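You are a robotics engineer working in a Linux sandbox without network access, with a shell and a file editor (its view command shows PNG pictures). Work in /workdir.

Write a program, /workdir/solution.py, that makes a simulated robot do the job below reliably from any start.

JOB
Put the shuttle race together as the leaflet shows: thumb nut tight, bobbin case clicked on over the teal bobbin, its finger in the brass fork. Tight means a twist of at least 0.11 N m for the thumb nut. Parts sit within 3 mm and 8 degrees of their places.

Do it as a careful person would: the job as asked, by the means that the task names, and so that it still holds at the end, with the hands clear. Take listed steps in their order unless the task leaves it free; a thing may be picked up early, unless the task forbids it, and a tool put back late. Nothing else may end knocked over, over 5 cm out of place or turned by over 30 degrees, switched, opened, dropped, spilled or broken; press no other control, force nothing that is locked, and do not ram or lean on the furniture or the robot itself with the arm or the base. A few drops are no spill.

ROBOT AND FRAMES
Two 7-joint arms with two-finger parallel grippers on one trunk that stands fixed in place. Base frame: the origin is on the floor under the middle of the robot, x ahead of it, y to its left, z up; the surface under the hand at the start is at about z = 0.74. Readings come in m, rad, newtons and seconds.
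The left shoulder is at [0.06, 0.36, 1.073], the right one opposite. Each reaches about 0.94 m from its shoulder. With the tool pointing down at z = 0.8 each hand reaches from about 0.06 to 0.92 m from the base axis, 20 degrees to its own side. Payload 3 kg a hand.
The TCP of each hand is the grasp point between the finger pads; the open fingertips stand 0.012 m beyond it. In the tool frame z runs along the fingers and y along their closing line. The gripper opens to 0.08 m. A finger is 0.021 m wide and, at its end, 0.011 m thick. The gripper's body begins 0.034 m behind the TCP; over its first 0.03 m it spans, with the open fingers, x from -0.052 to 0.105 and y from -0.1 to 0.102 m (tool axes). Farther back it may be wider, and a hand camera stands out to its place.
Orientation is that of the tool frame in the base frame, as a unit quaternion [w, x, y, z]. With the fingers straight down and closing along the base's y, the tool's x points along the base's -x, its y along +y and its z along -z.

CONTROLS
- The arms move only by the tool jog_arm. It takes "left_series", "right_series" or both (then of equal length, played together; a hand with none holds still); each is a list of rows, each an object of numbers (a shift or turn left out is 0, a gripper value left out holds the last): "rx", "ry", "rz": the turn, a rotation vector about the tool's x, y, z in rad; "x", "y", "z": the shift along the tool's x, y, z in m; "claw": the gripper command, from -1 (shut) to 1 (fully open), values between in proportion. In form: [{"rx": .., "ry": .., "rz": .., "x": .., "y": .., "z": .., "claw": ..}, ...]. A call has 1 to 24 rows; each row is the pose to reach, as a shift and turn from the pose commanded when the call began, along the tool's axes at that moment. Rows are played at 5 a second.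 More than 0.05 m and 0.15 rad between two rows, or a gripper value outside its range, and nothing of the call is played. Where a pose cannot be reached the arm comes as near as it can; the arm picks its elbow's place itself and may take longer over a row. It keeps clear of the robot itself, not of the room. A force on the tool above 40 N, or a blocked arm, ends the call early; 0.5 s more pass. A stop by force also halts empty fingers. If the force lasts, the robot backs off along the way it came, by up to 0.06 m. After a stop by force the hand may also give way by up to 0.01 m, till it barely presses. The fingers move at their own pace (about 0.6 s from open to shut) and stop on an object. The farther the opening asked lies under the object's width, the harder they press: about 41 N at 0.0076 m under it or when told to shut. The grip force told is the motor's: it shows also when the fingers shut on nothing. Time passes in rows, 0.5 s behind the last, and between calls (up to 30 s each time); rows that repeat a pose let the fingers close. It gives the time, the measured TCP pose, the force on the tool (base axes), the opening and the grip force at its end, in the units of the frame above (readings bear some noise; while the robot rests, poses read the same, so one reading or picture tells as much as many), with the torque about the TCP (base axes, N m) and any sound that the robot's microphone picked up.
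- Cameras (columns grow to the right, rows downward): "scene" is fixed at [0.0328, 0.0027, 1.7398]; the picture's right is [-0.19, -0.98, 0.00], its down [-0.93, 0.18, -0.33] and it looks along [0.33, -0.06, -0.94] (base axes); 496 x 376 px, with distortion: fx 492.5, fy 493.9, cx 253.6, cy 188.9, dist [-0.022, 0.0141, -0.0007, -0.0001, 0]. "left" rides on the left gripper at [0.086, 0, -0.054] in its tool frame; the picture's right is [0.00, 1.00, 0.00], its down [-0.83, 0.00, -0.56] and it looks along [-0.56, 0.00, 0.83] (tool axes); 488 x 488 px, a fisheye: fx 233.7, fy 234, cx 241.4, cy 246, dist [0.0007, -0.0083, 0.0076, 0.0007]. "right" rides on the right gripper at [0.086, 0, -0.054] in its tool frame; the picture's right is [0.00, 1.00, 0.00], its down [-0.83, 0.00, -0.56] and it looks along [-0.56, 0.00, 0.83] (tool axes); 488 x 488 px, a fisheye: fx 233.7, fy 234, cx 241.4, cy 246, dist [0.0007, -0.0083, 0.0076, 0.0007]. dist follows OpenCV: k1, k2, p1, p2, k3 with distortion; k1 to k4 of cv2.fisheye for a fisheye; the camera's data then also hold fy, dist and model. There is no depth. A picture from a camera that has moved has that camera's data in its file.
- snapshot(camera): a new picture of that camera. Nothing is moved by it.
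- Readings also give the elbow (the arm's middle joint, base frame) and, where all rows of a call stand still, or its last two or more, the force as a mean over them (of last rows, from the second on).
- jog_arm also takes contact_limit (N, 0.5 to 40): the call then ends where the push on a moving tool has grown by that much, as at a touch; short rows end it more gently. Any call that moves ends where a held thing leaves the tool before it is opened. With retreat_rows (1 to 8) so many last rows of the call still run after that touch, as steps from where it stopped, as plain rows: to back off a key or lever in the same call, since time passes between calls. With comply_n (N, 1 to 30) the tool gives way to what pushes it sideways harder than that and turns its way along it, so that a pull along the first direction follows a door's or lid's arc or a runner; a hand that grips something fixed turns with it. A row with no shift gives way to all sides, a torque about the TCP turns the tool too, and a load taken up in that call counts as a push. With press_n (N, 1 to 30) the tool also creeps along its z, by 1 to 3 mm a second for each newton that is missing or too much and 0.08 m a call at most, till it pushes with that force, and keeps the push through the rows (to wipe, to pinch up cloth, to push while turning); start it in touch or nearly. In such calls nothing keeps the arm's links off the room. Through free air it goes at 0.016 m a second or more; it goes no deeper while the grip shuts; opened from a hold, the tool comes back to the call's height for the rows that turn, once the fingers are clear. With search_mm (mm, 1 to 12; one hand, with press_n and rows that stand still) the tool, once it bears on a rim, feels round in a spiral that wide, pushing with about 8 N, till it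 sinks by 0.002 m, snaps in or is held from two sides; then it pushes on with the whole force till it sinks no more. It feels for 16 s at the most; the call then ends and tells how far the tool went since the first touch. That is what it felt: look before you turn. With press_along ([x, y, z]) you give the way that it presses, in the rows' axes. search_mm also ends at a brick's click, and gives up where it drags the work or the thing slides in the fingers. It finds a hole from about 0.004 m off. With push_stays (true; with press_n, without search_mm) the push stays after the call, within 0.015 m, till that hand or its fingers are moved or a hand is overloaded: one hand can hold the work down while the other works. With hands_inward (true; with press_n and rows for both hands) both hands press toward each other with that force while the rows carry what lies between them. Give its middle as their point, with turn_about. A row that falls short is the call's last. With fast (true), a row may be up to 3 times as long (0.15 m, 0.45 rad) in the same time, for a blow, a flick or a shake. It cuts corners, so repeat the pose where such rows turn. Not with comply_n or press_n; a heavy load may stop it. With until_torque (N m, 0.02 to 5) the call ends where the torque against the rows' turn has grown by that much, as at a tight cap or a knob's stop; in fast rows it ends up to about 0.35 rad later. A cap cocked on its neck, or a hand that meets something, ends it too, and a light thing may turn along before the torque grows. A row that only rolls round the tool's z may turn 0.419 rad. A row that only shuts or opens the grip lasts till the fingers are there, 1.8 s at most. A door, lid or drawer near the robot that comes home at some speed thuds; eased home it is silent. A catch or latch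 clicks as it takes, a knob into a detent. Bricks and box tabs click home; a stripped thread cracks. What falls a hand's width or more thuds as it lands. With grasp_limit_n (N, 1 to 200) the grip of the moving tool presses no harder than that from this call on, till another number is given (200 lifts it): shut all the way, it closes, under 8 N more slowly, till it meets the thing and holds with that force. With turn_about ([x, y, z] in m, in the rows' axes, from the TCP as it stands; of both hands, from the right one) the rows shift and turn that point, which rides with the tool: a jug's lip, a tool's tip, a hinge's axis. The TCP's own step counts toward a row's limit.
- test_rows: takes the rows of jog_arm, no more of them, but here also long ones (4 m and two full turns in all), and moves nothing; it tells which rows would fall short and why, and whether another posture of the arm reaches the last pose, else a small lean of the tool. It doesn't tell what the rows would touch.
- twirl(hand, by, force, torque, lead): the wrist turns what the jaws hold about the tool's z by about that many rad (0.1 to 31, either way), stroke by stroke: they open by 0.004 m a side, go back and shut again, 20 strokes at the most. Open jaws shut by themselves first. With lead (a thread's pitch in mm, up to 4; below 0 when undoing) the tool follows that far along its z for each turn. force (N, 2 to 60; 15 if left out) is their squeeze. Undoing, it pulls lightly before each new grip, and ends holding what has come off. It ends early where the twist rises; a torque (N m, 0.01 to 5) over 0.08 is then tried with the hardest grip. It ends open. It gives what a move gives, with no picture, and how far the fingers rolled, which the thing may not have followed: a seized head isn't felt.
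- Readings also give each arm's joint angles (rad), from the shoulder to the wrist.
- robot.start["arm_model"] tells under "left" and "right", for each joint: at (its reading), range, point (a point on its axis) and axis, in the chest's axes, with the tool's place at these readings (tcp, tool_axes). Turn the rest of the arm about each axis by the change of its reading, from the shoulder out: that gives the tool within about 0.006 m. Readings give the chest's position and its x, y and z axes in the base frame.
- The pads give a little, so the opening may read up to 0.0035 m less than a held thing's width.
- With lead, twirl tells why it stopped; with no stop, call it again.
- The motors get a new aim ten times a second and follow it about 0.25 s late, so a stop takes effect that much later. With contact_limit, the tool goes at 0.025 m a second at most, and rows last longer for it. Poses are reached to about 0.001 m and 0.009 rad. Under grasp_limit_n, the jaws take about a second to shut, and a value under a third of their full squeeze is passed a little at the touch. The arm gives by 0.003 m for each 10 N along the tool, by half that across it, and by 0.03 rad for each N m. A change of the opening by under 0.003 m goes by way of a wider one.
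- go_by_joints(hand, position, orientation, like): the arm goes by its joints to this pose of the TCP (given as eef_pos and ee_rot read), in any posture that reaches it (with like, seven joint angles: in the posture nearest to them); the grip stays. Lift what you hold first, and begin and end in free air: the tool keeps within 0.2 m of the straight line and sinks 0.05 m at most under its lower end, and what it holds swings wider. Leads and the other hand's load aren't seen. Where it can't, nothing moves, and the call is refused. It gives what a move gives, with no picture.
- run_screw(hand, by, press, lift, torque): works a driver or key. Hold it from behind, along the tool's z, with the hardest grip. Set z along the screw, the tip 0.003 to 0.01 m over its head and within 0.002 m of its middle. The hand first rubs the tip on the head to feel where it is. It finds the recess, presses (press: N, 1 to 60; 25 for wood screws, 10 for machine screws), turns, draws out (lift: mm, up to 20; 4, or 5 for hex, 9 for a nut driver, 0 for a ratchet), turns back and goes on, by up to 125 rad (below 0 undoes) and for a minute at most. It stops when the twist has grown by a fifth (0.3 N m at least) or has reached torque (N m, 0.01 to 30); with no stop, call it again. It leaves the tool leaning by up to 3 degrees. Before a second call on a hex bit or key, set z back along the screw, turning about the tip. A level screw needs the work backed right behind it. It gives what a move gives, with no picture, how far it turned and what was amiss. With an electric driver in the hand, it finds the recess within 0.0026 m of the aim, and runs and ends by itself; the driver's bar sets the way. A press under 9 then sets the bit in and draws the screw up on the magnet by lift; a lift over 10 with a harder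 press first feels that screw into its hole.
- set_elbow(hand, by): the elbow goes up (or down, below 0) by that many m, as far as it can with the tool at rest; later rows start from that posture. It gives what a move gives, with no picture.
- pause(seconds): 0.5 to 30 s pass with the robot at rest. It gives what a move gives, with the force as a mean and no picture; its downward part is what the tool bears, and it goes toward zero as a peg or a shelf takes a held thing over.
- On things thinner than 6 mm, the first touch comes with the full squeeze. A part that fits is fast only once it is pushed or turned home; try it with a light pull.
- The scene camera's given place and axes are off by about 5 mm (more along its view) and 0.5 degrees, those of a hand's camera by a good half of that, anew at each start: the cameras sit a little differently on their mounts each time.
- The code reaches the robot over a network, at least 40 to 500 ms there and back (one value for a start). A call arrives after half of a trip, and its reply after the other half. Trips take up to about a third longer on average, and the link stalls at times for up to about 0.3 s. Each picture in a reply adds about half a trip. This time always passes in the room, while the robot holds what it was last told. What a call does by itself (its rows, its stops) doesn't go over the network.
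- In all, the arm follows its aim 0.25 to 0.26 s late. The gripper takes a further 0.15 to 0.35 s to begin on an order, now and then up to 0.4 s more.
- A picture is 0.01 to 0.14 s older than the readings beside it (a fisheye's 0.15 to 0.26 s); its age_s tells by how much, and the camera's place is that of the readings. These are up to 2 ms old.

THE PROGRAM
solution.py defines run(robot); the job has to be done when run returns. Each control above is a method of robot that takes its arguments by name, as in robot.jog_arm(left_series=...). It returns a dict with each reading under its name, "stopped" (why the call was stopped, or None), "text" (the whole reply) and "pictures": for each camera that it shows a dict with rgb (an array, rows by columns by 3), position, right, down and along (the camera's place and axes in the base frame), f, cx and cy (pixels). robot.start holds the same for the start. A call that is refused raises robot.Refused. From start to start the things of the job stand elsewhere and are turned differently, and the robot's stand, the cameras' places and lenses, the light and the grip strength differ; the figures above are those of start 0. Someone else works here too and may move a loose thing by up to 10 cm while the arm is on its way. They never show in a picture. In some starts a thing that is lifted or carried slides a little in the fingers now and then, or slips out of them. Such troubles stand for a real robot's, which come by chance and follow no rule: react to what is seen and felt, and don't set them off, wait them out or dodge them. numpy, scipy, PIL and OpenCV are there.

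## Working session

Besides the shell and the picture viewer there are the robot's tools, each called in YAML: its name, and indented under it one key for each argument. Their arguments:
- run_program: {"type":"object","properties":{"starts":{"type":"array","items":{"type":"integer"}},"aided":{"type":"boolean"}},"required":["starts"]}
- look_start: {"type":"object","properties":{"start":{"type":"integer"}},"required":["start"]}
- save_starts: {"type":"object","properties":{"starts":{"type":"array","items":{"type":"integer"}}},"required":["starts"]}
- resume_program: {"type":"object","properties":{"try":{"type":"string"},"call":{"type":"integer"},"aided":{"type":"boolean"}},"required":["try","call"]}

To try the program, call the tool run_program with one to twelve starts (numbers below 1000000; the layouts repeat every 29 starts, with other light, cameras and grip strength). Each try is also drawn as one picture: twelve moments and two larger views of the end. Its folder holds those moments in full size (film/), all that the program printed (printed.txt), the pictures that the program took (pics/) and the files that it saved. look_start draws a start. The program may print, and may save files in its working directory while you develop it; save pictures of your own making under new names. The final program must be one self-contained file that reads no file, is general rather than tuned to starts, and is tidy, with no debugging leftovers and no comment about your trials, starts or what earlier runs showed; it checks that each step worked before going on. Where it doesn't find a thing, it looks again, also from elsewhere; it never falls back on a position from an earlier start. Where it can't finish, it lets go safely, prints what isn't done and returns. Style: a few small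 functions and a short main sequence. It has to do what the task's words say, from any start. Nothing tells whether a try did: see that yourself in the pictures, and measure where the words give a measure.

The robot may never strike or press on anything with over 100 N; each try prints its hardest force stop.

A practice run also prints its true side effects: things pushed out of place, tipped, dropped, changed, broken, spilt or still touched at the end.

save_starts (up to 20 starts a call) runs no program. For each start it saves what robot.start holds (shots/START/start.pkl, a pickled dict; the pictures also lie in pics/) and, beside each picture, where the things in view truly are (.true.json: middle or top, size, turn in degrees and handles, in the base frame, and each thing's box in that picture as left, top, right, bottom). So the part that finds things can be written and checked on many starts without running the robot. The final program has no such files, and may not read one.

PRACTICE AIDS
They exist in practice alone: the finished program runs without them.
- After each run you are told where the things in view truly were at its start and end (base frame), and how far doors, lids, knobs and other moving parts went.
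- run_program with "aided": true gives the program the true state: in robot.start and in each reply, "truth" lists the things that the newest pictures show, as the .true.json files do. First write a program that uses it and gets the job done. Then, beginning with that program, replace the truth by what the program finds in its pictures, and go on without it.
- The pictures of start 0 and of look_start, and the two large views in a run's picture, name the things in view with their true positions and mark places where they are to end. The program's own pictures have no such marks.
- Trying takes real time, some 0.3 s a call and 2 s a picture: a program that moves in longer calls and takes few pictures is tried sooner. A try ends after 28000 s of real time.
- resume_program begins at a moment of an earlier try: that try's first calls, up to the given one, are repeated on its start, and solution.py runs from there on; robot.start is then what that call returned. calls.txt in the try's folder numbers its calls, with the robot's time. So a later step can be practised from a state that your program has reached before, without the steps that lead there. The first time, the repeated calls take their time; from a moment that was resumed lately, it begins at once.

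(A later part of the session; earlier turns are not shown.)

```bash
cd /workdir && cat dev/dbg.py dev/build.py dev/t.py dev/v2.py dev/layouts.txt; ls runs/028_start60 runs/028_start60/film; cat runs/028_start60/printed.txt
```

```text
import pickle, os, time  # DEV
np.set_printoptions(precision=2, suppress=True, linewidth=200, legacy='1.25')  # DEV
KEPT = []; CLOCK = [0, None]; TRUTH = {}; CALLS = [0]; LINES = []  # DEV
NAME = dict(race='shuttle race', hook='shuttle hook', ring='race ring', case='bobbin case', nut='thumb nut', bobbin='teal bobbin', tray='shuttle parts tray')  # DEV
def log(*a): LINES.append(' '.join(map(str, [f'[{len(KEPT)} c{CALLS[0]} {CLOCK[0]:.0f}s]', *[round(float(v), 2) if isinstance(v, (float, np.floating)) else v for v in a]])))  # DEV
def report(): open('log.txt', 'w').write('\n'.join(LINES) + '\n')  # DEV
_print = print  # DEV
def print(*a): log('PRINT', *a); report(); _print(*a)  # DEV
def keep(view, **more):  # DEV
    h = view.hand; b = BENCH[0] if BENCH else None  # DEV
    pickle.dump(dict(view.picture, side=h.side, mount=h.mount, at=h.at, width=h.width, part=h.part, hold=h.hold, tint=getattr(h, 'table_tint', None), truth=dict(TRUTH), call=CALLS[0], poses=dict(b.poses), shapes=dict(b.shapes), floor=b.floor, **more), open(f'v{len(KEPT) + 1:03d}.pkl', 'wb')); KEPT.append(1); report()  # DEV
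BENCH = []; _init = Bench.__init__  # DEV
def _spy_init(self): _init(self); BENCH[:] = [self]  # DEV
Bench.__init__ = _spy_init  # DEV
def true_pose(k):  # DEV
    t = TRUTH[NAME[k]]; c = np.array(t['centre']) * 1000  # DEV
    return pose(c[0], c[1], t['foot_top_z'][0] * 1000, rz=t['yaw'] + (90 if k == 'tray' else 0)) @ pose(y=-dict(hook=3.75, case=5.8).get(k, 0))  # DEV
def err(k, T):  # DEV
    if T is None or NAME[k] not in TRUTH: return np.zeros(0) if T is None else np.r_[T[:3, 3], heading(T), lean(T)].round(1)  # DEV
    R = true_pose(k); return np.r_[(T - R)[:3, 3], wrap(heading(T) - heading(R)) * (k not in ROUND), lean(T), TRUTH[NAME[k]]['tilt']].round(1)  # DEV
def tell(k): return ('true', numbers(inv(true_pose('race')) @ true_pose(k))[[0, 1, 2, 5]].round(1), TRUTH[NAME[k]]['tilt']) if NAME[k] in TRUTH else ''  # DEV
class Spy:  # DEV
    def __init__(s, robot): s.r = robot; s.start = robot.start; s.Refused = robot.Refused; TRUTH.update({t['name']: t for t in robot.start.get('truth') or []})  # DEV
    def __getattr__(s, n):  # DEV
        def f(**k):  # DEV
            r = getattr(s.r, n)(**k); CALLS[0] += 1; TRUTH.update({t['name']: t for t in r.get('truth') or []}); return r  # DEV
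        return f  # DEV
import sys,glob
parts=sorted(glob.glob('dev/c[0-9]_*.py')); mode=sys.argv[1]
if mode.startswith('exp'): parts=[p for p in parts if int(p[5]) in (1,2,4)]+['dev/dbg.py',f'dev/{mode}.py']
elif mode=='dev': parts+=['dev/dbg.py']+[f'dev/{m}.py' for m in sys.argv[2:]]
s=''.join(open(p).read() for p in parts)
if mode=='final': s=''.join(l for l in s.splitlines(True) if not l.rstrip().endswith('# DEV'))
compile(s,'solution.py','exec'); open('solution.py','w').write(s); print(len(s.splitlines()),'lines')
import sys,glob,pickle,time; sys.path.insert(0,'dev')
for f in sorted(glob.glob('dev/c[0-9]_*.py')): exec(compile(open(f).read(),f,'exec'))
from geo import load,put,grid,gam
NAME=dict(race='shuttle race',hook='shuttle hook',ring='race ring',case='bobbin case',nut='thumb nut',bobbin='teal bobbin',tray='shuttle parts tray')
class H:
    def __init__(s): s.mount=np.eye(4)
def true_pose(truth,k):
    t=truth[NAME[k]]; c=np.array(t['centre'])*1000
    return pose(c[0],c[1],t['foot_top_z'][0]*1000,rz=t['yaw']+(90 if k=='tray' else 0))@pose(y=-dict(hook=3.75,case=5.8).get(k,0))
def show(view,bodies,c,half,n=330,dots=True):
    a=c-view.eye; D=norm(a); a/=D; r=view.given[:3,0]; ex=-r+(r@a)*a; ex/=norm(ex); ey=np.cross(a,ex)
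    g=((np.arange(n)+.5)/n*2-1)*half
    im=gam(cv2.remap(view.picture['rgb'],view.pixels(c+g[None,:,None]*ex+g[:,None,None]*ey).astype(np.float32),None,cv2.INTER_CUBIC),0.75).copy()
    for i,(S,T) in enumerate(bodies if dots else []):
        W=apply(T,visible_edges(S,T,view.eye,bodies[:i]+bodies[i+1:])[:,:3])-view.eye; W=W*(D/(W@a))[:,None]
        for x,y in zip(W@ex,W@ey): cv2.circle(im,(int((x/half+1)*n/2*16-8),int((y/half+1)*n/2*16-8)),12,(255,0,0),-1,cv2.LINE_AA,4)
    return im
def label(im,s):
    cv2.putText(im,s,(3,12),0,0.42,(0,0,0),3,cv2.LINE_AA); cv2.putText(im,s,(3,12),0,0.42,(255,255,0),1,cv2.LINE_AA); return im
np.set_printoptions(precision=2,suppress=True,linewidth=160)
def mk(p,h=None):
    h=h or H(); R=np.eye(4); R[:3,:3]=p['R']; R[:3,3]=p['position']*1000-p['R']@CAMERA; h.at=R; h.side=p['side']; return View(p,h)
def rect(view,T,hx,hy,res):
    X,Y=np.meshgrid(np.arange(hx,-hx,-res)-res/2,np.arange(hy,-hy,-res)-res/2,indexing='ij')
    return cv2.remap(view.picture['rgb'],view.pixels(apply(T,np.stack([X,Y,0*X],-1))).astype(np.float32),None,cv2.INTER_CUBIC)
def start_data(s):
    ps=[load(f'data/{s}/survey{k}.pkl') for k in range(8)]; tr={}; hs=dict(left=H(),right=H())
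    for p in ps: tr.update(p['truth'])
    vs=[mk(p,hs[p['side']]) for p in ps]; g=level_grid((520,0),(70,450),6)
    for h in hs.values(): h.table_tint=np.median(np.vstack([sample(v.tint,v.pixels(g))[v.sharpness(g)>0.03] for v in vs if v.hand is h]),0)
    return vs,tr,hs
def true_ground(tr):
    T=true_pose(tr,'tray')
    def ground(P):
        q=apply(inv(T),P); return TABLE+6*((abs(q[...,0])<95)&(abs(q[...,1])<115))+9*(np.hypot(q[...,0]-44,q[...,1]-48)<22)
    return ground
from t import *
def kept(run,i):
    p=load(f'runs/{glob.glob(f"runs/{run}*")[0][5:]}/v{i:03d}.pkl'); h=H(); h.mount=p['mount']; h.at=p['at']; h.width=p['width']; return View(p,h)
if __name__=='__main__':
    ims=[]; half=float(sys.argv[2])
    for i in sys.argv[3:]:
        v=kept(sys.argv[1],int(i)); ims.append(label(show(v,[],apply(v.hand.at,np.array([0,0,10.])),half,330),i))
    put('view/a.png',grid(ims,4))
0 cam [0.0328 0.0027 1.7398] (376, 496, 3) 492.5 L [0.6106, 0.2901, 1.0726] R [0.5169, -0.2537, 1.0495] (488, 488, 3) 233.7 fisheye [0.0, 0.0, 1.073]
     bobbin case [0.373, -0.096, 0.749] [0.025, 0.036, 0.018] -127.0 0 [0.74, 0.758]
     leaflet [0.683, -0.118, 0.873] [0.42, 0.193, 0.265] -90.0 0 [0.74, 1.005]
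     race ring [0.453, -0.161, 0.757] [0.088, 0.054, 0.013] 71.0 7 [0.745, 0.77]
     shuttle hook [0.309, -0.269, 0.749] [0.042, 0.035, 0.018] -90.0 0 [0.74, 0.758]
     shuttle parts tray [0.424, -0.268, 0.747] [0.23, 0.19, 0.015] -88.0 0 [0.74, 0.755]
     shuttle race [0.485, 0.091, 0.761] [0.116, 0.072, 0.043] 89.0 0 [0.74, 0.783]
     teal bobbin [0.332, -0.028, 0.746] [0.02, 0.019, 0.012] 93.0 0 [0.74, 0.751]
     thumb nut [0.317, -0.113, 0.748] [0.02, 0.02, 0.016] -129.0 0 [0.74, 0.756]
1 cam [0.3986 0.9343 1.2195] (376, 496, 3) 492.5 L [0.5607, 0.0032, 0.9905] R [0.4745, -0.4286, 1.078] (488, 488, 3) 233.7 fisheye [-0.0, -0.0, 1.0728]
     bobbin case [0.511, -0.334, 0.755] [0.025, 0.036, 0.018] 46.0 0 [0.746, 0.764]
     leaflet [0.813, -0.154, 0.873] [0.42, 0.193, 0.265] -99.0 0 [0.74, 1.005]
     race ring [0.49, 0.071, 0.746] [0.088, 0.054, 0.013] -139.0 0 [0.74, 0.753]
     shuttle hook [0.647, -0.209, 0.749] [0.042, 0.035, 0.018] -94.0 0 [0.74, 0.757]
     shuttle parts tray [0.525, -0.26, 0.747] [0.23, 0.19, 0.015] -90.0 0 [0.74, 0.755]
     shuttle race [0.605, -0.077, 0.761] [0.116, 0.072, 0.043] -8.0 0 [0.74, 0.783]
     teal bobbin [0.606, -0.385, 0.746] [0.02, 0.019, 0.012] -108.0 0 [0.74, 0.751]
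     thumb nut [0.635, -0.319, 0.748] [0.02, 0.02, 0.016] -35.0 0 [0.74, 0.756]
2 cam [-0.0222  0.8515  1.3857] (376, 496, 3) 492.5 L [0.5215, 0.2271, 1.0498] R [0.574, -0.2276, 1.0904] (488, 488, 3) 233.7 fisheye [0.0002, -0.0001, 1.0729]
     bobbin case [0.516, -0.344, 0.749] [0.025, 0.036, 0.018] 176.0 0 [0.74, 0.758]
     leaflet [0.806, -0.072, 0.873] [0.42, 0.193, 0.265] -92.0 0 [0.74, 1.005]
     race ring [0.468, 0.131, 0.746] [0.088, 0.054, 0.013] -88.0 0 [0.74, 0.753]
     shuttle hook [0.629, 0.013, 0.749] [0.042, 0.035, 0.018] -20.0 0 [0.74, 0.757]
     shuttle parts tray [0.48, -0.204, 0.747] [0.23, 0.19, 0.015] -89.0 0 [0.74, 0.755]
     shuttle race [0.481, 0.012, 0.761] [0.116, 0.072, 0.043] 160.0 0 [0.74, 0.783]
     teal bobbin [0.65, -0.106, 0.746] [0.02, 0.019, 0.012] 116.0 0 [0.74, 0.751]
     thumb nut [0.534, 0.12, 0.748] [0.02, 0.02, 0.016] 28.0 0 [0.74, 0.756]
3 cam [ 0.2456 -0.0484  1.752 ] (376, 496, 3) 445.5 L [0.5875, 0.2501, 1.0222] R [0.54, -0.2807, 1.0061] (488, 488, 3) 233.7 fisheye [0.0, -0.0001, 1.073]
     bobbin case [0.669, -0.352, 0.749] [0.025, 0.036, 0.018] -171.0 0 [0.74, 0.758]
     leaflet [0.817, -0.069, 0.873] [0.42, 0.193, 0.265] -83.0 0 [0.74, 1.005]
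     race ring [0.614, -0.208, 0.755] [0.088, 0.054, 0.013] -104.0 19 [0.736, 0.774]
     shuttle hook [0.493, -0.248, 0.755] [0.042, 0.035, 0.018] 127.0 0 [0.746, 0.763]
     shuttle parts tray [0.515, -0.274, 0.747] [0.23, 0.19, 0.015] -85.0 0 [0.74, 0.755]
     shuttle race [0.457, -0.014, 0.761] [0.116, 0.072, 0.043] 140.0 0 [0.74, 0.783]
     teal bobbin [0.627, -0.11, 0.746] [0.02, 0.019, 0.012] 4.0 0 [0.74, 0.751]
     thumb nut [0.581, -0.002, 0.748] [0.02, 0.02, 0.016] 7.0 0 [0.74, 0.756]
4 cam [0.0733 0.8436 1.2532] (376, 496, 3) 492.5 L [0.4476, 0.5135, 1.0612] R [0.5442, -0.0021, 1.0085] (488, 488, 3) 233.7 fisheye [-0.0001, 0.0001, 1.073]
     bobbin case [0.592, 0.092, 0.749] [0.025, 0.036, 0.018] -14.0 0 [0.74, 0.758]
     leaflet [0.766, 0.082, 0.873] [0.42, 0.193, 0.265] -81.0 0 [0.74, 1.005]
     race ring [0.524, 0.004, 0.759] [0.088, 0.054, 0.013] 166.0 7 [0.746, 0.772]
     shuttle hook [0.395, -0.196, 0.749] [0.042, 0.035, 0.018] -32.0 0 [0.74, 0.757]
     shuttle parts tray [0.44, -0.04, 0.747] [0.23, 0.19, 0.015] -92.0 0 [0.74, 0.755]
     shuttle race [0.468, 0.323, 0.761] [0.116, 0.072, 0.043] 174.0 0 [0.74, 0.783]
     teal bobbin [0.421, 0.135, 0.746] [0.02, 0.019, 0.012] 168.0 0 [0.74, 0.751]
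     thumb nut [0.507, 0.135, 0.748] [0.02, 0.02, 0.016] 0.0 0 [0.74, 0.756]
5 cam [0.2821 0.7309 1.1544] (376, 496, 3) 456.0 L [0.6045, 0.2339, 1.0108] R [0.5712, -0.267, 1.0173] (488, 488, 3) 233.7 fisheye [-0.0002, -0.0001, 1.073]
     bobbin case [0.571, 0.13, 0.749] [0.025, 0.036, 0.018] -43.0 0 [0.74, 0.758]
     leaflet [0.744, -0.084, 0.873] [0.42, 0.193, 0.265] -92.0 0 [0.74, 1.005]
     race ring [0.545, -0.122, 0.759] [0.088, 0.054, 0.013] 151.0 4 [0.75, 0.769]
     shuttle hook [0.589, -0.216, 0.749] [0.042, 0.035, 0.018] 126.0 0 [0.74, 0.757]
     shuttle parts tray [0.475, -0.21, 0.747] [0.23, 0.19, 0.015] -90.0 0 [0.74, 0.755]
     shuttle race [0.421, 0.14, 0.761] [0.116, 0.072, 0.043] -153.0 0 [0.74, 0.783]
     teal bobbin [0.527, -0.339, 0.746] [0.02, 0.019, 0.012] -35.0 0 [0.74, 0.751]
     thumb nut [0.352, -0.036, 0.748] [0.02, 0.02, 0.016] -69.0 0 [0.74, 0.756]
6 cam [0.0508 0.567  1.1924] (376, 496, 3) 492.5 L [0.4792, 0.2032, 1.0721] R [0.5876, -0.224, 1.0317] (488, 488, 3) 233.7 fisheye [0.0001, 0.0, 1.0729]
     bobbin case [0.495, -0.112, 0.75] [0.025, 0.036, 0.018] -4.0 90 [0.731, 0.769]
     leaflet [0.756, -0.114, 0.873] [0.42, 0.193, 0.265] -92.0 0 [0.74, 1.005]
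     race ring [0.533, -0.245, 0.76] [0.088, 0.054, 0.013] -46.0 4 [0.75, 0.77]
     shuttle hook [0.466, -0.435, 0.749] [0.042, 0.035, 0.018] -26.0 0 [0.74, 0.757]
     shuttle parts tray [0.475, -0.26, 0.747] [0.23, 0.19, 0.015] -90.0 0 [0.74, 0.755]
     shuttle race [0.406, 0.001, 0.761] [0.116, 0.072, 0.043] -71.0 0 [0.74, 0.783]
     teal bobbin [0.59, -0.042, 0.746] [0.02, 0.019, 0.012] -72.0 0 [0.74, 0.751]
     thumb nut [0.498, -0.07, 0.748] [0.02, 0.02, 0.016] -176.0 0 [0.74, 0.756]
7 cam [0.1889 0.8332 1.1047] (376, 496, 3) 492.3 L [0.4839, 0.2659, 1.0039] R [0.5641, -0.1423, 1.0546] (488, 488, 3) 233.7 fisheye [0.0002, -0.0001, 1.0731]
     bobbin case [0.624, 0.131, 0.749] [0.025, 0.036, 0.018] 94.0 0 [0.74, 0.758]
     leaflet [0.815, 0.062, 0.873] [0.42, 0.193, 0.265] -85.0 0 [0.74, 1.005]
     race ring [0.638, -0.125, 0.753] [0.088, 0.054, 0.013] -70.0 15 [0.737, 0.77]
     shuttle hook [0.47, 0.119, 0.749] [0.042, 0.035, 0.018] -49.0 0 [0.74, 0.757]
     shuttle parts tray [0.525, -0.06, 0.747] [0.23, 0.19, 0.015] -90.0 0 [0.74, 0.755]
     shuttle race [0.478, 0.239, 0.761] [0.116, 0.072, 0.043] 109.0 0 [0.74, 0.783]
     teal bobbin [0.483, -0.115, 0.752] [0.02, 0.019, 0.012] 154.0 0 [0.746, 0.757]
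     thumb nut [0.384, -0.072, 0.748] [0.02, 0.02, 0.016] 179.0 0 [0.74, 0.756]
8 cam [0.2342 0.6655 1.0411] (376, 496, 3) 465.2 L [0.5452, 0.1441, 1.0893] R [0.4721, -0.2842, 1.0124] (488, 488, 3) 233.7 fisheye [0.0001, -0.0001, 1.073]
     bobbin case [0.29, -0.272, 0.749] [0.025, 0.036, 0.018] 49.0 0 [0.74, 0.758]
     leaflet [0.709, -0.073, 0.873] [0.42, 0.193, 0.265] -91.0 0 [0.74, 1.005]
     race ring [0.308, -0.036, 0.746] [0.088, 0.054, 0.013] 100.0 0 [0.74, 0.753]
     shuttle hook [0.543, -0.03, 0.749] [0.042, 0.035, 0.018] -175.0 0 [0.74, 0.757]
     shuttle parts tray [0.425, -0.21, 0.747] [0.23, 0.19, 0.015] -90.0 0 [0.74, 0.755]
     shuttle race [0.479, 0.08, 0.761] [0.116, 0.072, 0.043] 104.0 0 [0.74, 0.783]
     teal bobbin [0.369, 0.131, 0.746] [0.02, 0.019, 0.012] -142.0 0 [0.74, 0.751]
     thumb nut [0.48, -0.366, 0.748] [0.02, 0.02, 0.016] 73.0 0 [0.74, 0.756]
9 cam [-0.0984  0.7508  1.1063] (376, 496, 3) 492.5 L [0.4372, 0.4572, 1.0053] R [0.6444, -0.0449, 1.0356] (488, 488, 3) 233.7 fisheye [-0.0, 0.0001, 1.073]
     bobbin case [0.463, 0.029, 0.755] [0.025, 0.036, 0.018] 40.0 0 [0.746, 0.764]
     leaflet [0.724, 0.063, 0.873] [0.42, 0.193, 0.265] -82.0 0 [0.74, 1.005]
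     race ring [0.351, 0.125, 0.746] [0.088, 0.054, 0.013] 155.0 0 [0.74, 0.753]
     shuttle parts tray [0.479, -0.072, 0.747] [0.23, 0.19, 0.015] -92.0 0 [0.74, 0.755]
     shuttle race [0.426, 0.225, 0.761] [0.116, 0.072, 0.043] 4.0 0 [0.74, 0.783]
     teal bobbin [0.57, 0.196, 0.746] [0.02, 0.019, 0.012] 155.0 0 [0.74, 0.751]
     thumb nut [0.568, 0.074, 0.748] [0.02, 0.02, 0.016] -159.0 0 [0.74, 0.756]
10 cam [ 0.0949 -0.6426  1.4417] (376, 496, 3) 478.3 L [0.5073, 0.1805, 1.0248] R [0.4796, -0.2554, 1.0894] (488, 488, 3) 233.7 fisheye [-0.0002, 0.0001, 1.0731]
     bobbin case [0.556, -0.444, 0.749] [0.025, 0.036, 0.018] -16.0 0 [0.74, 0.758]
     leaflet [0.815, -0.151, 0.873] [0.42, 0.193, 0.265] -89.0 0 [0.74, 1.005]
     race ring [0.53, -0.159, 0.757] [0.088, 0.054, 0.013] -124.0 0 [0.751, 0.764]
     shuttle hook [0.658, -0.095, 0.749] [0.042, 0.035, 0.018] -104.0 0 [0.74, 0.757]
     shuttle parts tray [0.511, -0.272, 0.747] [0.23, 0.19, 0.015] -88.0 0 [0.74, 0.755]
     shuttle race [0.572, 0.087, 0.761] [0.116, 0.072, 0.043] -145.0 0 [0.74, 0.783]
     teal bobbin [0.505, -0.04, 0.746] [0.02, 0.019, 0.012] 116.0 0 [0.74, 0.751]
     thumb nut [0.656, -0.268, 0.748] [0.02, 0.02, 0.016] 12.0 0 [0.74, 0.756]
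11 cam [0.3103 0.8283 1.1144] (376, 496, 3) 424.2 L [0.5951, 0.3411, 1.0393] R [0.6479, -0.1974, 1.0117] (488, 488, 3) 233.7 fisheye [0.0, -0.0001, 1.0731]
     bobbin case [0.389, -0.283, 0.749] [0.025, 0.036, 0.018] -109.0 0 [0.74, 0.758]
     leaflet [0.773, 0.064, 0.873] [0.42, 0.193, 0.265] -104.0 0 [0.74, 1.005]
     race ring [0.506, -0.192, 0.755] [0.088, 0.054, 0.013] -39.0 5 [0.744, 0.766]
< truncated lines 181-183 >
....072, 0.043] -49.0 0 [0.74, 0.783]
     teal bobbin [0.527, -0.273, 0.746] [0.02, 0.019, 0.012] 58.0 0 [0.74, 0.751]
     thumb nut [0.364, 0.075, 0.748] [0.02, 0.02, 0.016] -159.0 0 [0.74, 0.756]
12 cam [0.1262 0.7196 1.0786] (376, 496, 3) 447.4 L [0.5274, 0.2986, 1.0041] R [0.5911, -0.2385, 0.9855] (488, 488, 3) 233.7 fisheye [0.0001, 0.0001, 1.0731]
     bobbin case [0.608, -0.293, 0.749] [0.025, 0.036, 0.018] 98.0 0 [0.74, 0.758]
     race ring [0.77, -0.013, 0.746] [0.088, 0.054, 0.013] 92.0 0 [0.74, 0.753]
     shuttle hook [0.705, -0.28, 0.749] [0.042, 0.035, 0.018] -151.0 0 [0.74, 0.757]
     shuttle parts tray [0.664, -0.088, 0.747] [0.23, 0.19, 0.015] -67.0 0 [0.74, 0.755]
     shuttle race [0.632, 0.18, 0.761] [0.116, 0.072, 0.043] 46.0 0 [0.74, 0.783]
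     teal bobbin [0.493, 0.031, 0.746] [0.02, 0.019, 0.012] 96.0 0 [0.74, 0.751]
     thumb nut [0.516, -0.164, 0.748] [0.02, 0.02, 0.016] -161.0 0 [0.74, 0.756]
13 cam [0.1868 0.6217 1.0651] (376, 496, 3) 492.5 L [0.5779, 0.1551, 1.0834] R [0.6229, -0.3054, 1.0926] (488, 488, 3) 233.7 fisheye [-0.0, -0.0, 1.073]
     bobbin case [0.465, -0.26, 0.755] [0.025, 0.036, 0.018] -131.0 0 [0.746, 0.764]
     leaflet [0.745, -0.078, 0.873] [0.42, 0.193, 0.265] -90.0 0 [0.74, 1.005]
     race ring [0.348, -0.075, 0.746] [0.088, 0.054, 0.013] -8.0 0 [0.74, 0.753]
     shuttle hook [0.352, -0.352, 0.749] [0.042, 0.035, 0.018] 121.0 0 [0.74, 0.757]
     shuttle parts tray [0.475, -0.21, 0.747] [0.23, 0.19, 0.015] -90.0 0 [0.74, 0.755]
     shuttle race [0.574, 0.116, 0.761] [0.116, 0.072, 0.043] -81.0 0 [0.74, 0.783]
     teal bobbin [0.549, -0.307, 0.752] [0.02, 0.019, 0.012] -119.0 0 [0.746, 0.757]
     thumb nut [0.611, -0.287, 0.748] [0.02, 0.02, 0.016] 179.0 0 [0.74, 0.756]
14 cam [ 0.0694 -0.0438  1.745 ] (376, 496, 3) 492.5 L [0.4155, 0.5312, 1.0932] R [0.6024, 0.0393, 1.0185] (488, 488, 3) 233.7 fisheye [-0.0001, -0.0002, 1.0731]
     bobbin case [0.286, -0.047, 0.749] [0.025, 0.036, 0.018] -164.0 0 [0.74, 0.758]
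     leaflet [0.664, 0.124, 0.873] [0.42, 0.193, 0.265] -83.0 0 [0.74, 1.005]
     race ring [0.348, 0.197, 0.746] [0.088, 0.054, 0.013] -4.0 0 [0.74, 0.753]
     shuttle hook [0.412, -0.094, 0.755] [0.042, 0.035, 0.018] -143.0 0 [0.746, 0.763]
     shuttle parts tray [0.425, -0.06, 0.747] [0.23, 0.19, 0.015] -90.0 0 [0.74, 0.755]
     shuttle race [0.375, 0.329, 0.761] [0.116, 0.072, 0.043] 95.0 0 [0.74, 0.783]
     teal bobbin [0.309, 0.238, 0.746] [0.02, 0.019, 0.012] 66.0 0 [0.74, 0.751]
     thumb nut [0.507, -0.187, 0.748] [0.02, 0.02, 0.016] 143.0 0 [0.74, 0.756]
15 cam [0.095  0.6987 1.1607] (376, 496, 3) 492.5 L [0.5241, 0.3636, 1.0617] R [0.6477, -0.1197, 0.991] (488, 488, 3) 233.7 fisheye [0.0001, -0.0, 1.0728]
     bobbin case [0.656, -0.186, 0.749] [0.025, 0.036, 0.018] -46.0 0 [0.74, 0.758]
     leaflet [0.868, 0.161, 0.873] [0.42, 0.193, 0.265] -86.0 0 [0.74, 1.005]
     race ring [0.475, -0.18, 0.753] [0.088, 0.054, 0.013] -84.0 16 [0.735, 0.772]
     shuttle hook [0.505, -0.06, 0.755] [0.042, 0.035, 0.018] 50.0 0 [0.746, 0.763]
     shuttle parts tray [0.575, -0.06, 0.747] [0.23, 0.19, 0.015] -90.0 0 [0.74, 0.755]
     shuttle race [0.531, 0.155, 0.761] [0.116, 0.072, 0.043] 43.0 0 [0.74, 0.783]
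     teal bobbin [0.717, -0.062, 0.746] [0.02, 0.019, 0.012] -139.0 0 [0.74, 0.751]
     thumb nut [0.651, 0.133, 0.748] [0.02, 0.02, 0.016] -171.0 0 [0.74, 0.756]
16 cam [0.2159 0.722  1.1747] (376, 496, 3) 492.5 L [0.5889, 0.2771, 1.0439] R [0.6698, -0.1704, 1.0565] (488, 488, 3) 233.7 fisheye [-0.0, 0.0, 1.0729]
     bobbin case [0.59, 0.223, 0.749] [0.025, 0.036, 0.018] 110.0 0 [0.74, 0.758]
     leaflet [0.758, -0.008, 0.873] [0.42, 0.193, 0.265] -88.0 0 [0.74, 1.005]
     race ring [0.51, -0.203, 0.756] [0.088, 0.054, 0.013] -64.0 5 [0.745, 0.767]
     shuttle hook [0.376, -0.273, 0.749] [0.042, 0.035, 0.018] 151.0 0 [0.74, 0.757]
     shuttle parts tray [0.475, -0.11, 0.747] [0.23, 0.19, 0.015] -90.0 0 [0.74, 0.755]
     shuttle race [0.444, 0.183, 0.761] [0.116, 0.072, 0.043] 11.0 0 [0.74, 0.783]
     teal bobbin [0.488, 0.059, 0.746] [0.02, 0.019, 0.012] 136.0 0 [0.74, 0.751]
     thumb nut [0.611, -0.246, 0.748] [0.02, 0.02, 0.016] -36.0 0 [0.74, 0.756]
17 cam [0.192  0.8842 1.238 ] (376, 496, 3) 492.5 L [0.4553, 0.4041, 1.0859] R [0.4068, -0.0536, 1.0836] (488, 488, 3) 233.7 fisheye [0.0, -0.0001, 1.0729]
     bobbin case [0.547, -0.095, 0.755] [0.025, 0.036, 0.018] -41.0 0 [0.746, 0.764]
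     race ring [0.5, 0.061, 0.746] [0.088, 0.054, 0.013] -145.0 0 [0.74, 0.753]
     shuttle hook [0.647, -0.133, 0.749] [0.042, 0.035, 0.018] -108.0 0 [0.74, 0.757]
     shuttle parts tray [0.525, -0.11, 0.747] [0.23, 0.19, 0.015] -90.0 0 [0.74, 0.755]
     shuttle race [0.465, 0.223, 0.761] [0.116, 0.072, 0.043] 105.0 0 [0.74, 0.783]
     teal bobbin [0.458, -0.059, 0.752] [0.02, 0.019, 0.012] 116.0 0 [0.746, 0.757]
     thumb nut [0.394, 0.07, 0.748] [0.02, 0.02, 0.016] -12.0 0 [0.74, 0.756]
18 cam [0.1995 0.643  1.0494] (376, 496, 3) 451.9 L [0.6266, 0.1592, 1.0723] R [0.4676, -0.3046, 0.991] (488, 488, 3) 233.7 fisheye [-0.0001, -0.0, 1.073]
     bobbin case [0.445, -0.073, 0.749] [0.025, 0.036, 0.018] -11.0 0 [0.74, 0.758]
     leaflet [0.816, -0.121, 0.873] [0.42, 0.193, 0.265] -84.0 0 [0.74, 1.005]
     race ring [0.539, -0.385, 0.755] [0.088, 0.054, 0.013] -110.0 13 [0.738, 0.773]
     shuttle hook [0.591, -0.088, 0.749] [0.042, 0.035, 0.018] 180.0 0 [0.74, 0.757]
     shuttle parts tray [0.525, -0.26, 0.747] [0.23, 0.19, 0.015] -90.0 0 [0.74, 0.755]
     shuttle race [0.412, 0.064, 0.761] [0.116, 0.072, 0.043] -96.0 0 [0.74, 0.783]
     teal bobbin [0.398, -0.219, 0.746] [0.02, 0.019, 0.012] -73.0 0 [0.74, 0.751]
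     thumb nut [0.631, -0.278, 0.748] [0.02, 0.02, 0.016] -170.0 0 [0.74, 0.756]
19 cam [0.0995 0.6953 1.0785] (376, 496, 3) 492.5 L [0.6545, 0.1919, 1.0356] R [0.5814, -0.3334, 1.0004] (488, 488, 3) 233.7 fisheye [0.0001, 0.0001, 1.0731]
     bobbin case [0.364, -0.235, 0.755] [0.025, 0.036, 0.018] 73.0 0 [0.746, 0.764]
     leaflet [0.716, -0.088, 0.873] [0.42, 0.193, 0.265] -95.0 0 [0.74, 1.005]
     race ring [0.264, -0.216, 0.746] [0.088, 0.054, 0.013] 65.0 0 [0.74, 0.753]
     shuttle hook [0.318, 0.058, 0.749] [0.042, 0.035, 0.018] 52.0 0 [0.74, 0.757]
     shuttle parts tray [0.4, -0.203, 0.747] [0.23, 0.19, 0.015] -94.0 0 [0.74, 0.755]
     shuttle race [0.406, 0.115, 0.761] [0.116, 0.072, 0.043] -95.0 0 [0.74, 0.783]
     teal bobbin [0.368, -0.363, 0.746] [0.02, 0.019, 0.012] 31.0 0 [0.74, 0.751]
     thumb nut [0.551, -0.149, 0.748] [0.02, 0.02, 0.016] -68.0 0 [0.74, 0.756]
20 cam [0.1416 0.6756 1.2558] (376, 496, 3) 492.5 L [0.5807, 0.1746, 0.9862] R [0.4993, -0.2853, 1.0606] (488, 488, 3) 233.7 fisheye [0.0, 0.0001, 1.0732]
     bobbin case [0.3, -0.041, 0.749] [0.025, 0.036, 0.018] -164.0 0 [0.74, 0.758]
     leaflet [0.707, 0.05, 0.873] [0.42, 0.193, 0.265] -85.0 0 [0.74, 1.005]
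     race ring [0.455, -0.038, 0.76] [0.088, 0.054, 0.013] 68.0 16 [0.745, 0.774]
     shuttle hook [0.548, -0.144, 0.749] [0.042, 0.035, 0.018] -12.0 0 [0.74, 0.758]
     shuttle parts tray [0.432, -0.108, 0.747] [0.23, 0.19, 0.015] -93.0 0 [0.74, 0.755]
     shuttle race [0.477, 0.112, 0.761] [0.116, 0.072, 0.043] 99.0 0 [0.74, 0.783]
     teal bobbin [0.315, -0.093, 0.746] [0.02, 0.019, 0.012] 18.0 0 [0.74, 0.751]
     thumb nut [0.47, -0.178, 0.754] [0.02, 0.02, 0.016] 87.0 0 [0.746, 0.762]
21 cam [0.1292 0.6638 1.1578] (376, 496, 3) 492.5 L [0.5677, 0.3318, 1.0311] R [0.6403, -0.1774, 1.0405] (488, 488, 3) 233.7 fisheye [0.0, 0.0, 1.073]
     bobbin case [0.511, -0.331, 0.749] [0.025, 0.036, 0.018] 119.0 0 [0.74, 0.758]
     leaflet [0.873, -0.033, 0.873] [0.42, 0.193, 0.265] -91.0 0 [0.74, 1.005]
     race ring [0.528, -0.152, 0.752] [0.088, 0.054, 0.013] -34.0 0 [0.746, 0.759]
     shuttle hook [0.709, -0.095, 0.749] [0.042, 0.035, 0.018] -34.0 0 [0.74, 0.757]
     shuttle parts tray [0.575, -0.16, 0.747] [0.23, 0.19, 0.015] -90.0 0 [0.74, 0.755]
     shuttle race [0.572, 0.211, 0.761] [0.116, 0.072, 0.043] -148.0 0 [0.74, 0.783]
     teal bobbin [0.594, -0.255, 0.752] [0.02, 0.019, 0.012] -96.0 0 [0.746, 0.757]
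     thumb nut [0.613, -0.032, 0.748] [0.02, 0.02, 0.016] -136.0 0 [0.74, 0.756]
22 cam [-0.0966  1.0255  1.1889] (376, 496, 3) 492.5 L [0.6211, 0.2008, 1.0575] R [0.4493, -0.2511, 1.0789] (488, 488, 3) 233.7 fisheye [0.0002, -0.0001, 1.073]
     bobbin case [0.488, -0.056, 0.755] [0.025, 0.036, 0.018] -43.0 0 [0.746, 0.764]
     leaflet [0.716, 0.062, 0.873] [0.42, 0.193, 0.265] -90.0 0 [0.74, 1.005]
     race ring [0.359, 0.007, 0.746] [0.088, 0.054, 0.013] 150.0 0 [0.74, 0.753]
     shuttle hook [0.345, -0.084, 0.749] [0.042, 0.035, 0.018] 95.0 0 [0.74, 0.757]
     shuttle parts tray [0.486, -0.14, 0.747] [0.23, 0.19, 0.015] -87.0 0 [0.74, 0.755]
     shuttle race [0.482, 0.139, 0.761] [0.116, 0.072, 0.043] 85.0 0 [0.74, 0.783]
     teal bobbin [0.344, -0.183, 0.746] [0.02, 0.019, 0.012] 138.0 0 [0.74, 0.751]
     thumb nut [0.526, -0.122, 0.754] [0.02, 0.02, 0.016] -47.0 0 [0.746, 0.762]
23 cam [0.1593 0.0203 1.7279] (376, 496, 3) 492.5 L [0.466, 0.2452, 1.075] R [0.6059, -0.318, 1.0713] (488, 488, 3) 233.7 fisheye [0.0001, -0.0002, 1.073]
     bobbin case [0.291, 0.0, 0.749] [0.025, 0.036, 0.018] -111.0 0 [0.74, 0.758]
     leaflet [0.721, 0.021, 0.873] [0.42, 0.193, 0.265] -79.0 0 [0.74, 1.005]
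     race ring [0.462, -0.015, 0.759] [0.088, 0.054, 0.013] 41.0 5 [0.749, 0.77]
     shuttle hook [0.299, -0.08, 0.749] [0.042, 0.035, 0.018] -156.0 0 [0.74, 0.757]
     shuttle parts tray [0.425, -0.11, 0.747] [0.23, 0.19, 0.015] -90.0 0 [0.74, 0.755]
     shuttle race [0.486, 0.189, 0.761] [0.116, 0.072, 0.043] -21.0 0 [0.74, 0.783]
     teal bobbin [0.357, -0.178, 0.752] [0.02, 0.019, 0.012] -179.0 0 [0.746, 0.757]
     thumb nut [0.55, -0.183, 0.748] [0.02, 0.02, 0.016] -45.0 0 [0.74, 0.756]
24 cam [ 0.0483 -0.6691  1.2719] (376, 496, 3) 482.0 L [0.5672, 0.2713, 0.9911] R [0.5178, -0.1826, 1.0197] (488, 488, 3) 233.7 fisheye [-0.0, 0.0001, 1.0729]
     bobbin case [0.718, -0.297, 0.749] [0.025, 0.036, 0.018] -38.0 0 [0.74, 0.758]
     leaflet [0.863, -0.102, 0.873] [0.42, 0.193, 0.265] -90.0 0 [0.74, 1.005]
     race ring [0.415, -0.228, 0.746] [0.088, 0.054, 0.013] 79.0 0 [0.74, 0.753]
     shuttle hook [0.511, -0.165, 0.755] [0.042, 0.035, 0.018] 11.0 0 [0.746, 0.763]
     shuttle parts tray [0.541, -0.232, 0.747] [0.23, 0.19, 0.015] -92.0 0 [0.74, 0.755]
     shuttle race [0.61, -0.027, 0.761] [0.116, 0.072, 0.043] -54.0 0 [0.74, 0.783]
     teal bobbin [0.702, -0.108, 0.746] [0.02, 0.019, 0.012] 162.0 0 [0.74, 0.751]
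     thumb nut [0.487, 0.073, 0.748] [0.02, 0.02, 0.016] -27.0 0 [0.74, 0.756]
25 cam [0.1753 0.7277 1.1846] (376, 496, 3) 445.0 L [0.5638, 0.2598, 1.0438] R [0.5035, -0.1281, 0.9979] (488, 488, 3) 233.7 fisheye [-0.0002, 0.0001, 1.0731]
     bobbin case [0.392, -0.23, 0.749] [0.025, 0.036, 0.018] -71.0 0 [0.74, 0.758]
     leaflet [0.793, 0.059, 0.873] [0.42, 0.193, 0.265] -94.0 0 [0.74, 1.005]
     race ring [0.447, -0.05, 0.757] [0.088, 0.054, 0.013] 169.0 0 [0.751, 0.764]
     shuttle hook [0.428, -0.33, 0.749] [0.042, 0.035, 0.018] 45.0 0 [0.74, 0.757]
     shuttle parts tray [0.525, -0.16, 0.747] [0.23, 0.19, 0.015] -90.0 0 [0.74, 0.755]
     shuttle race [0.479, 0.125, 0.761] [0.116, 0.072, 0.043] 95.0 0 [0.74, 0.783]
     teal bobbin [0.634, 0.037, 0.746] [0.02, 0.019, 0.012] -170.0 0 [0.74, 0.751]
     thumb nut [0.394, -0.175, 0.748] [0.02, 0.02, 0.016] 86.0 0 [0.74, 0.756]
26 cam [0.3712 0.6851 1.138 ] (376, 496, 3) 465.5 L [0.5133, 0.1468, 1.0707] R [0.4405, -0.2667, 1.0356] (488, 488, 3) 233.7 fisheye [-0.0002, 0.0, 1.0729]
     bobbin case [0.548, -0.078, 0.749] [0.025, 0.036, 0.018] 59.0 0 [0.74, 0.758]
     leaflet [0.866, 0.015, 0.873] [0.42, 0.193, 0.265] -97.0 0 [0.74, 1.005]
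     race ring [0.676, -0.182, 0.756] [0.088, 0.054, 0.013] 18.0 14 [0.738, 0.774]
     shuttle hook [0.455, -0.002, 0.749] [0.042, 0.035, 0.018] -43.0 0 [0.74, 0.757]
     shuttle parts tray [0.575, -0.21, 0.747] [0.23, 0.19, 0.015] -90.0 0 [0.74, 0.755]
     shuttle race [0.557, 0.085, 0.761] [0.116, 0.072, 0.043] -109.0 0 [0.74, 0.783]
     teal bobbin [0.666, -0.029, 0.746] [0.02, 0.019, 0.012] -55.0 0 [0.74, 0.751]
     thumb nut [0.651, -0.392, 0.748] [0.02, 0.02, 0.016] -54.0 0 [0.74, 0.756]
27 cam [0.1017 0.7901 1.2447] (376, 496, 3) 492.5 L [0.5188, 0.384, 0.9853] R [0.4085, -0.0408, 1.0798] (488, 488, 3) 233.7 fisheye [0.0001, -0.0001, 1.0732]
     bobbin case [0.4, -0.316, 0.749] [0.025, 0.036, 0.018] 90.0 0 [0.74, 0.758]
     leaflet [0.671, -0.014, 0.873] [0.42, 0.193, 0.265] -96.0 0 [0.74, 1.005]
     race ring [0.392, -0.062, 0.756] [0.088, 0.054, 0.013] -95.0 4 [0.746, 0.766]
     shuttle hook [0.307, -0.249, 0.749] [0.042, 0.035, 0.018] 13.0 0 [0.74, 0.757]
     shuttle parts tray [0.428, -0.148, 0.747] [0.23, 0.19, 0.015] -90.0 0 [0.74, 0.755]
     shuttle race [0.347, 0.207, 0.761] [0.116, 0.072, 0.043] 74.0 0 [0.74, 0.783]
     teal bobbin [0.356, 0.032, 0.746] [0.02, 0.019, 0.012] 104.0 0 [0.74, 0.751]
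     thumb nut [0.313, -0.006, 0.748] [0.02, 0.02, 0.016] 32.0 0 [0.74, 0.756]
28 cam [0.0561 0.9395 1.1446] (376, 496, 3) 492.5 L [0.4337, 0.5377, 1.0828] R [0.4795, 0.074, 1.0454] (488, 488, 3) 233.7 fisheye [0.0, -0.0003, 1.0731]
     bobbin case [0.36, -0.143, 0.755] [0.025, 0.036, 0.018] -38.0 0 [0.746, 0.764]
     leaflet [0.709, 0.088, 0.873] [0.42, 0.193, 0.265] -92.0 0 [0.74, 1.005]
     race ring [0.342, 0.021, 0.757] [0.088, 0.054, 0.013] 57.0 0 [0.751, 0.764]
     shuttle hook [0.5, 0.1, 0.749] [0.042, 0.035, 0.018] 177.0 0 [0.74, 0.757]
     shuttle parts tray [0.425, -0.06, 0.747] [0.23, 0.19, 0.015] -90.0 0 [0.74, 0.755]
     shuttle race [0.471, 0.304, 0.761] [0.116, 0.072, 0.043] 179.0 0 [0.74, 0.783]
     teal bobbin [0.402, 0.21, 0.746] [0.02, 0.019, 0.012] 91.0 0 [0.74, 0.751]
     thumb nut [0.346, 0.139, 0.748] [0.02, 0.02, 0.016] 64.0 0 [0.74, 0.756]
runs/028_start60:
calls.txt
film
film.png
log.txt
pics
printed.txt
solution.py
v001.pkl
v002.pkl
v003.pkl
v004.pkl
v005.pkl
v006.pkl
v007.pkl
v008.pkl
v009.pkl
v010.pkl
v011.pkl
v012.pkl
v013.pkl
v014.pkl
v015.pkl
v016.pkl
v017.pkl
v018.pkl
v019.pkl
v020.pkl
v021.pkl
v022.pkl
v023.pkl
v024.pkl
v025.pkl
v026.pkl
v027.pkl
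v028.pkl
v029.pkl
v030.pkl
v031.pkl
v032.pkl
v033.pkl
v034.pkl
v035.pkl
v036.pkl
v037.pkl
v038.pkl
v039.pkl
v040.pkl
v041.pkl
v042.pkl
v043.pkl
v044.pkl
v045.pkl
v046.pkl
v047.pkl
v048.pkl
v049.pkl
v050.pkl
v051.pkl
v052.pkl
v053.pkl
v054.pkl
v055.pkl
v056.pkl
v057.pkl
v058.pkl
v059.pkl
v060.pkl
v061.pkl
v062.pkl
v063.pkl
v064.pkl
v065.pkl
v066.pkl
v067.pkl
v068.pkl
v069.pkl
v070.pkl
v071.pkl
v072.pkl
v073.pkl
v074.pkl
v075.pkl
v076.pkl
v077.pkl
v078.pkl
v079.pkl
v080.pkl
v081.pkl

runs/028_start60/film:
00_0s.png
01_24s.png
02_82s.png
03_107s.png
04_163s.png
05_206s.png
06_275s.png
07_347s.png
08_433s.png
09_537s.png
10_705s.png
11_871s.png
Trying again: the nut does not go in.
The shuttle race is together.
```

View /workdir/runs/028_start60/film.png

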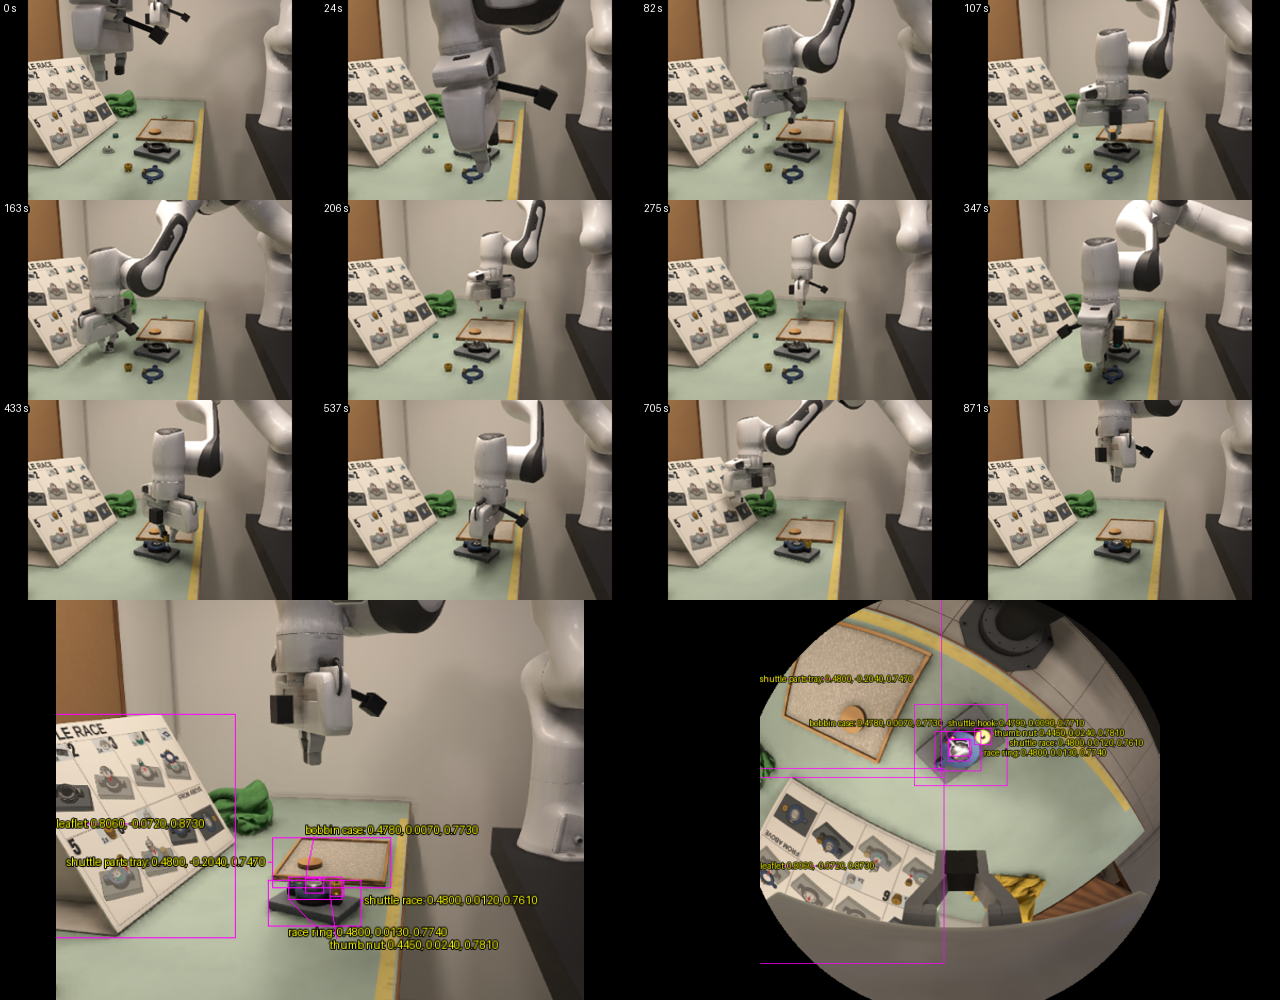

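```bash
cd /workdir && python3 dev/v2.py 028 45 17 37 42 47 49 52 58 80 && cat dev/geo.py | head -60
```

```text
import numpy as np, cv2, pickle
def project(pic, P):
    P=np.asarray(P,float); d=P-pic['position']
    x=d@pic['right']; y=d@pic['down']; z=d@pic['along']
    k=pic['dist']
    if pic['model']=='fisheye':
        r=np.hypot(x,y)+1e-12; t=np.arctan2(r,z); t2=t*t
        s=t*(1+t2*(k[0]+t2*(k[1]+t2*(k[2]+t2*k[3]))))/r
        u,v=x*s,y*s
    else:
        a,b=x/z,y/z; r2=a*a+b*b; s=1+r2*(k[0]+r2*(k[1]+r2*k[4]))
        u=a*s+2*k[2]*a*b+k[3]*(r2+2*a*a); v=b*s+k[2]*(r2+2*b*b)+2*k[3]*a*b
    return np.stack([pic['f']*u+pic['cx'],pic['fy']*v+pic['cy']],-1)
def plane(pic,c,ex,ey,w,h,res,interp=cv2.INTER_CUBIC):
    a=(np.arange(int(w/res))+.5)*res-w/2; b=(np.arange(int(h/res))+.5)*res-h/2
    P=np.array(c)+a[None,:,None]*np.array(ex)+b[:,None,None]*np.array(ey)
    uv=project(pic,P).astype(np.float32)
    return cv2.remap(pic['rgb'],uv[...,0],uv[...,1],interp)
def load(f): return pickle.load(open(f,'rb'))
def put(f,im): cv2.imwrite(f,np.ascontiguousarray(im[:,:,::-1]) if im.ndim==3 else im)
def grid(ims,n):
    ims=list(ims)
    while len(ims)%n: ims.append(np.zeros_like(ims[0]))
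    return np.vstack([np.hstack(ims[i:i+n]) for i in range(0,len(ims),n)])
def aim(pic,c,half,n=400,interp=cv2.INTER_CUBIC):
    """virtual pinhole view toward c; half = half width in m at c"""
    c=np.array(c,float); a=c-pic['position']; a/=np.linalg.norm(a)
    ex=-pic['right']-(-pic['right']@a)*a; ex/=np.linalg.norm(ex); ey=np.cross(a,ex)
    return plane(pic,c,ex,ey,2*half,2*half,2*half/n*0.99999,interp)
def gam(im,g=0.7): return (255*(im/255.)**g).astype(np.uint8)
```

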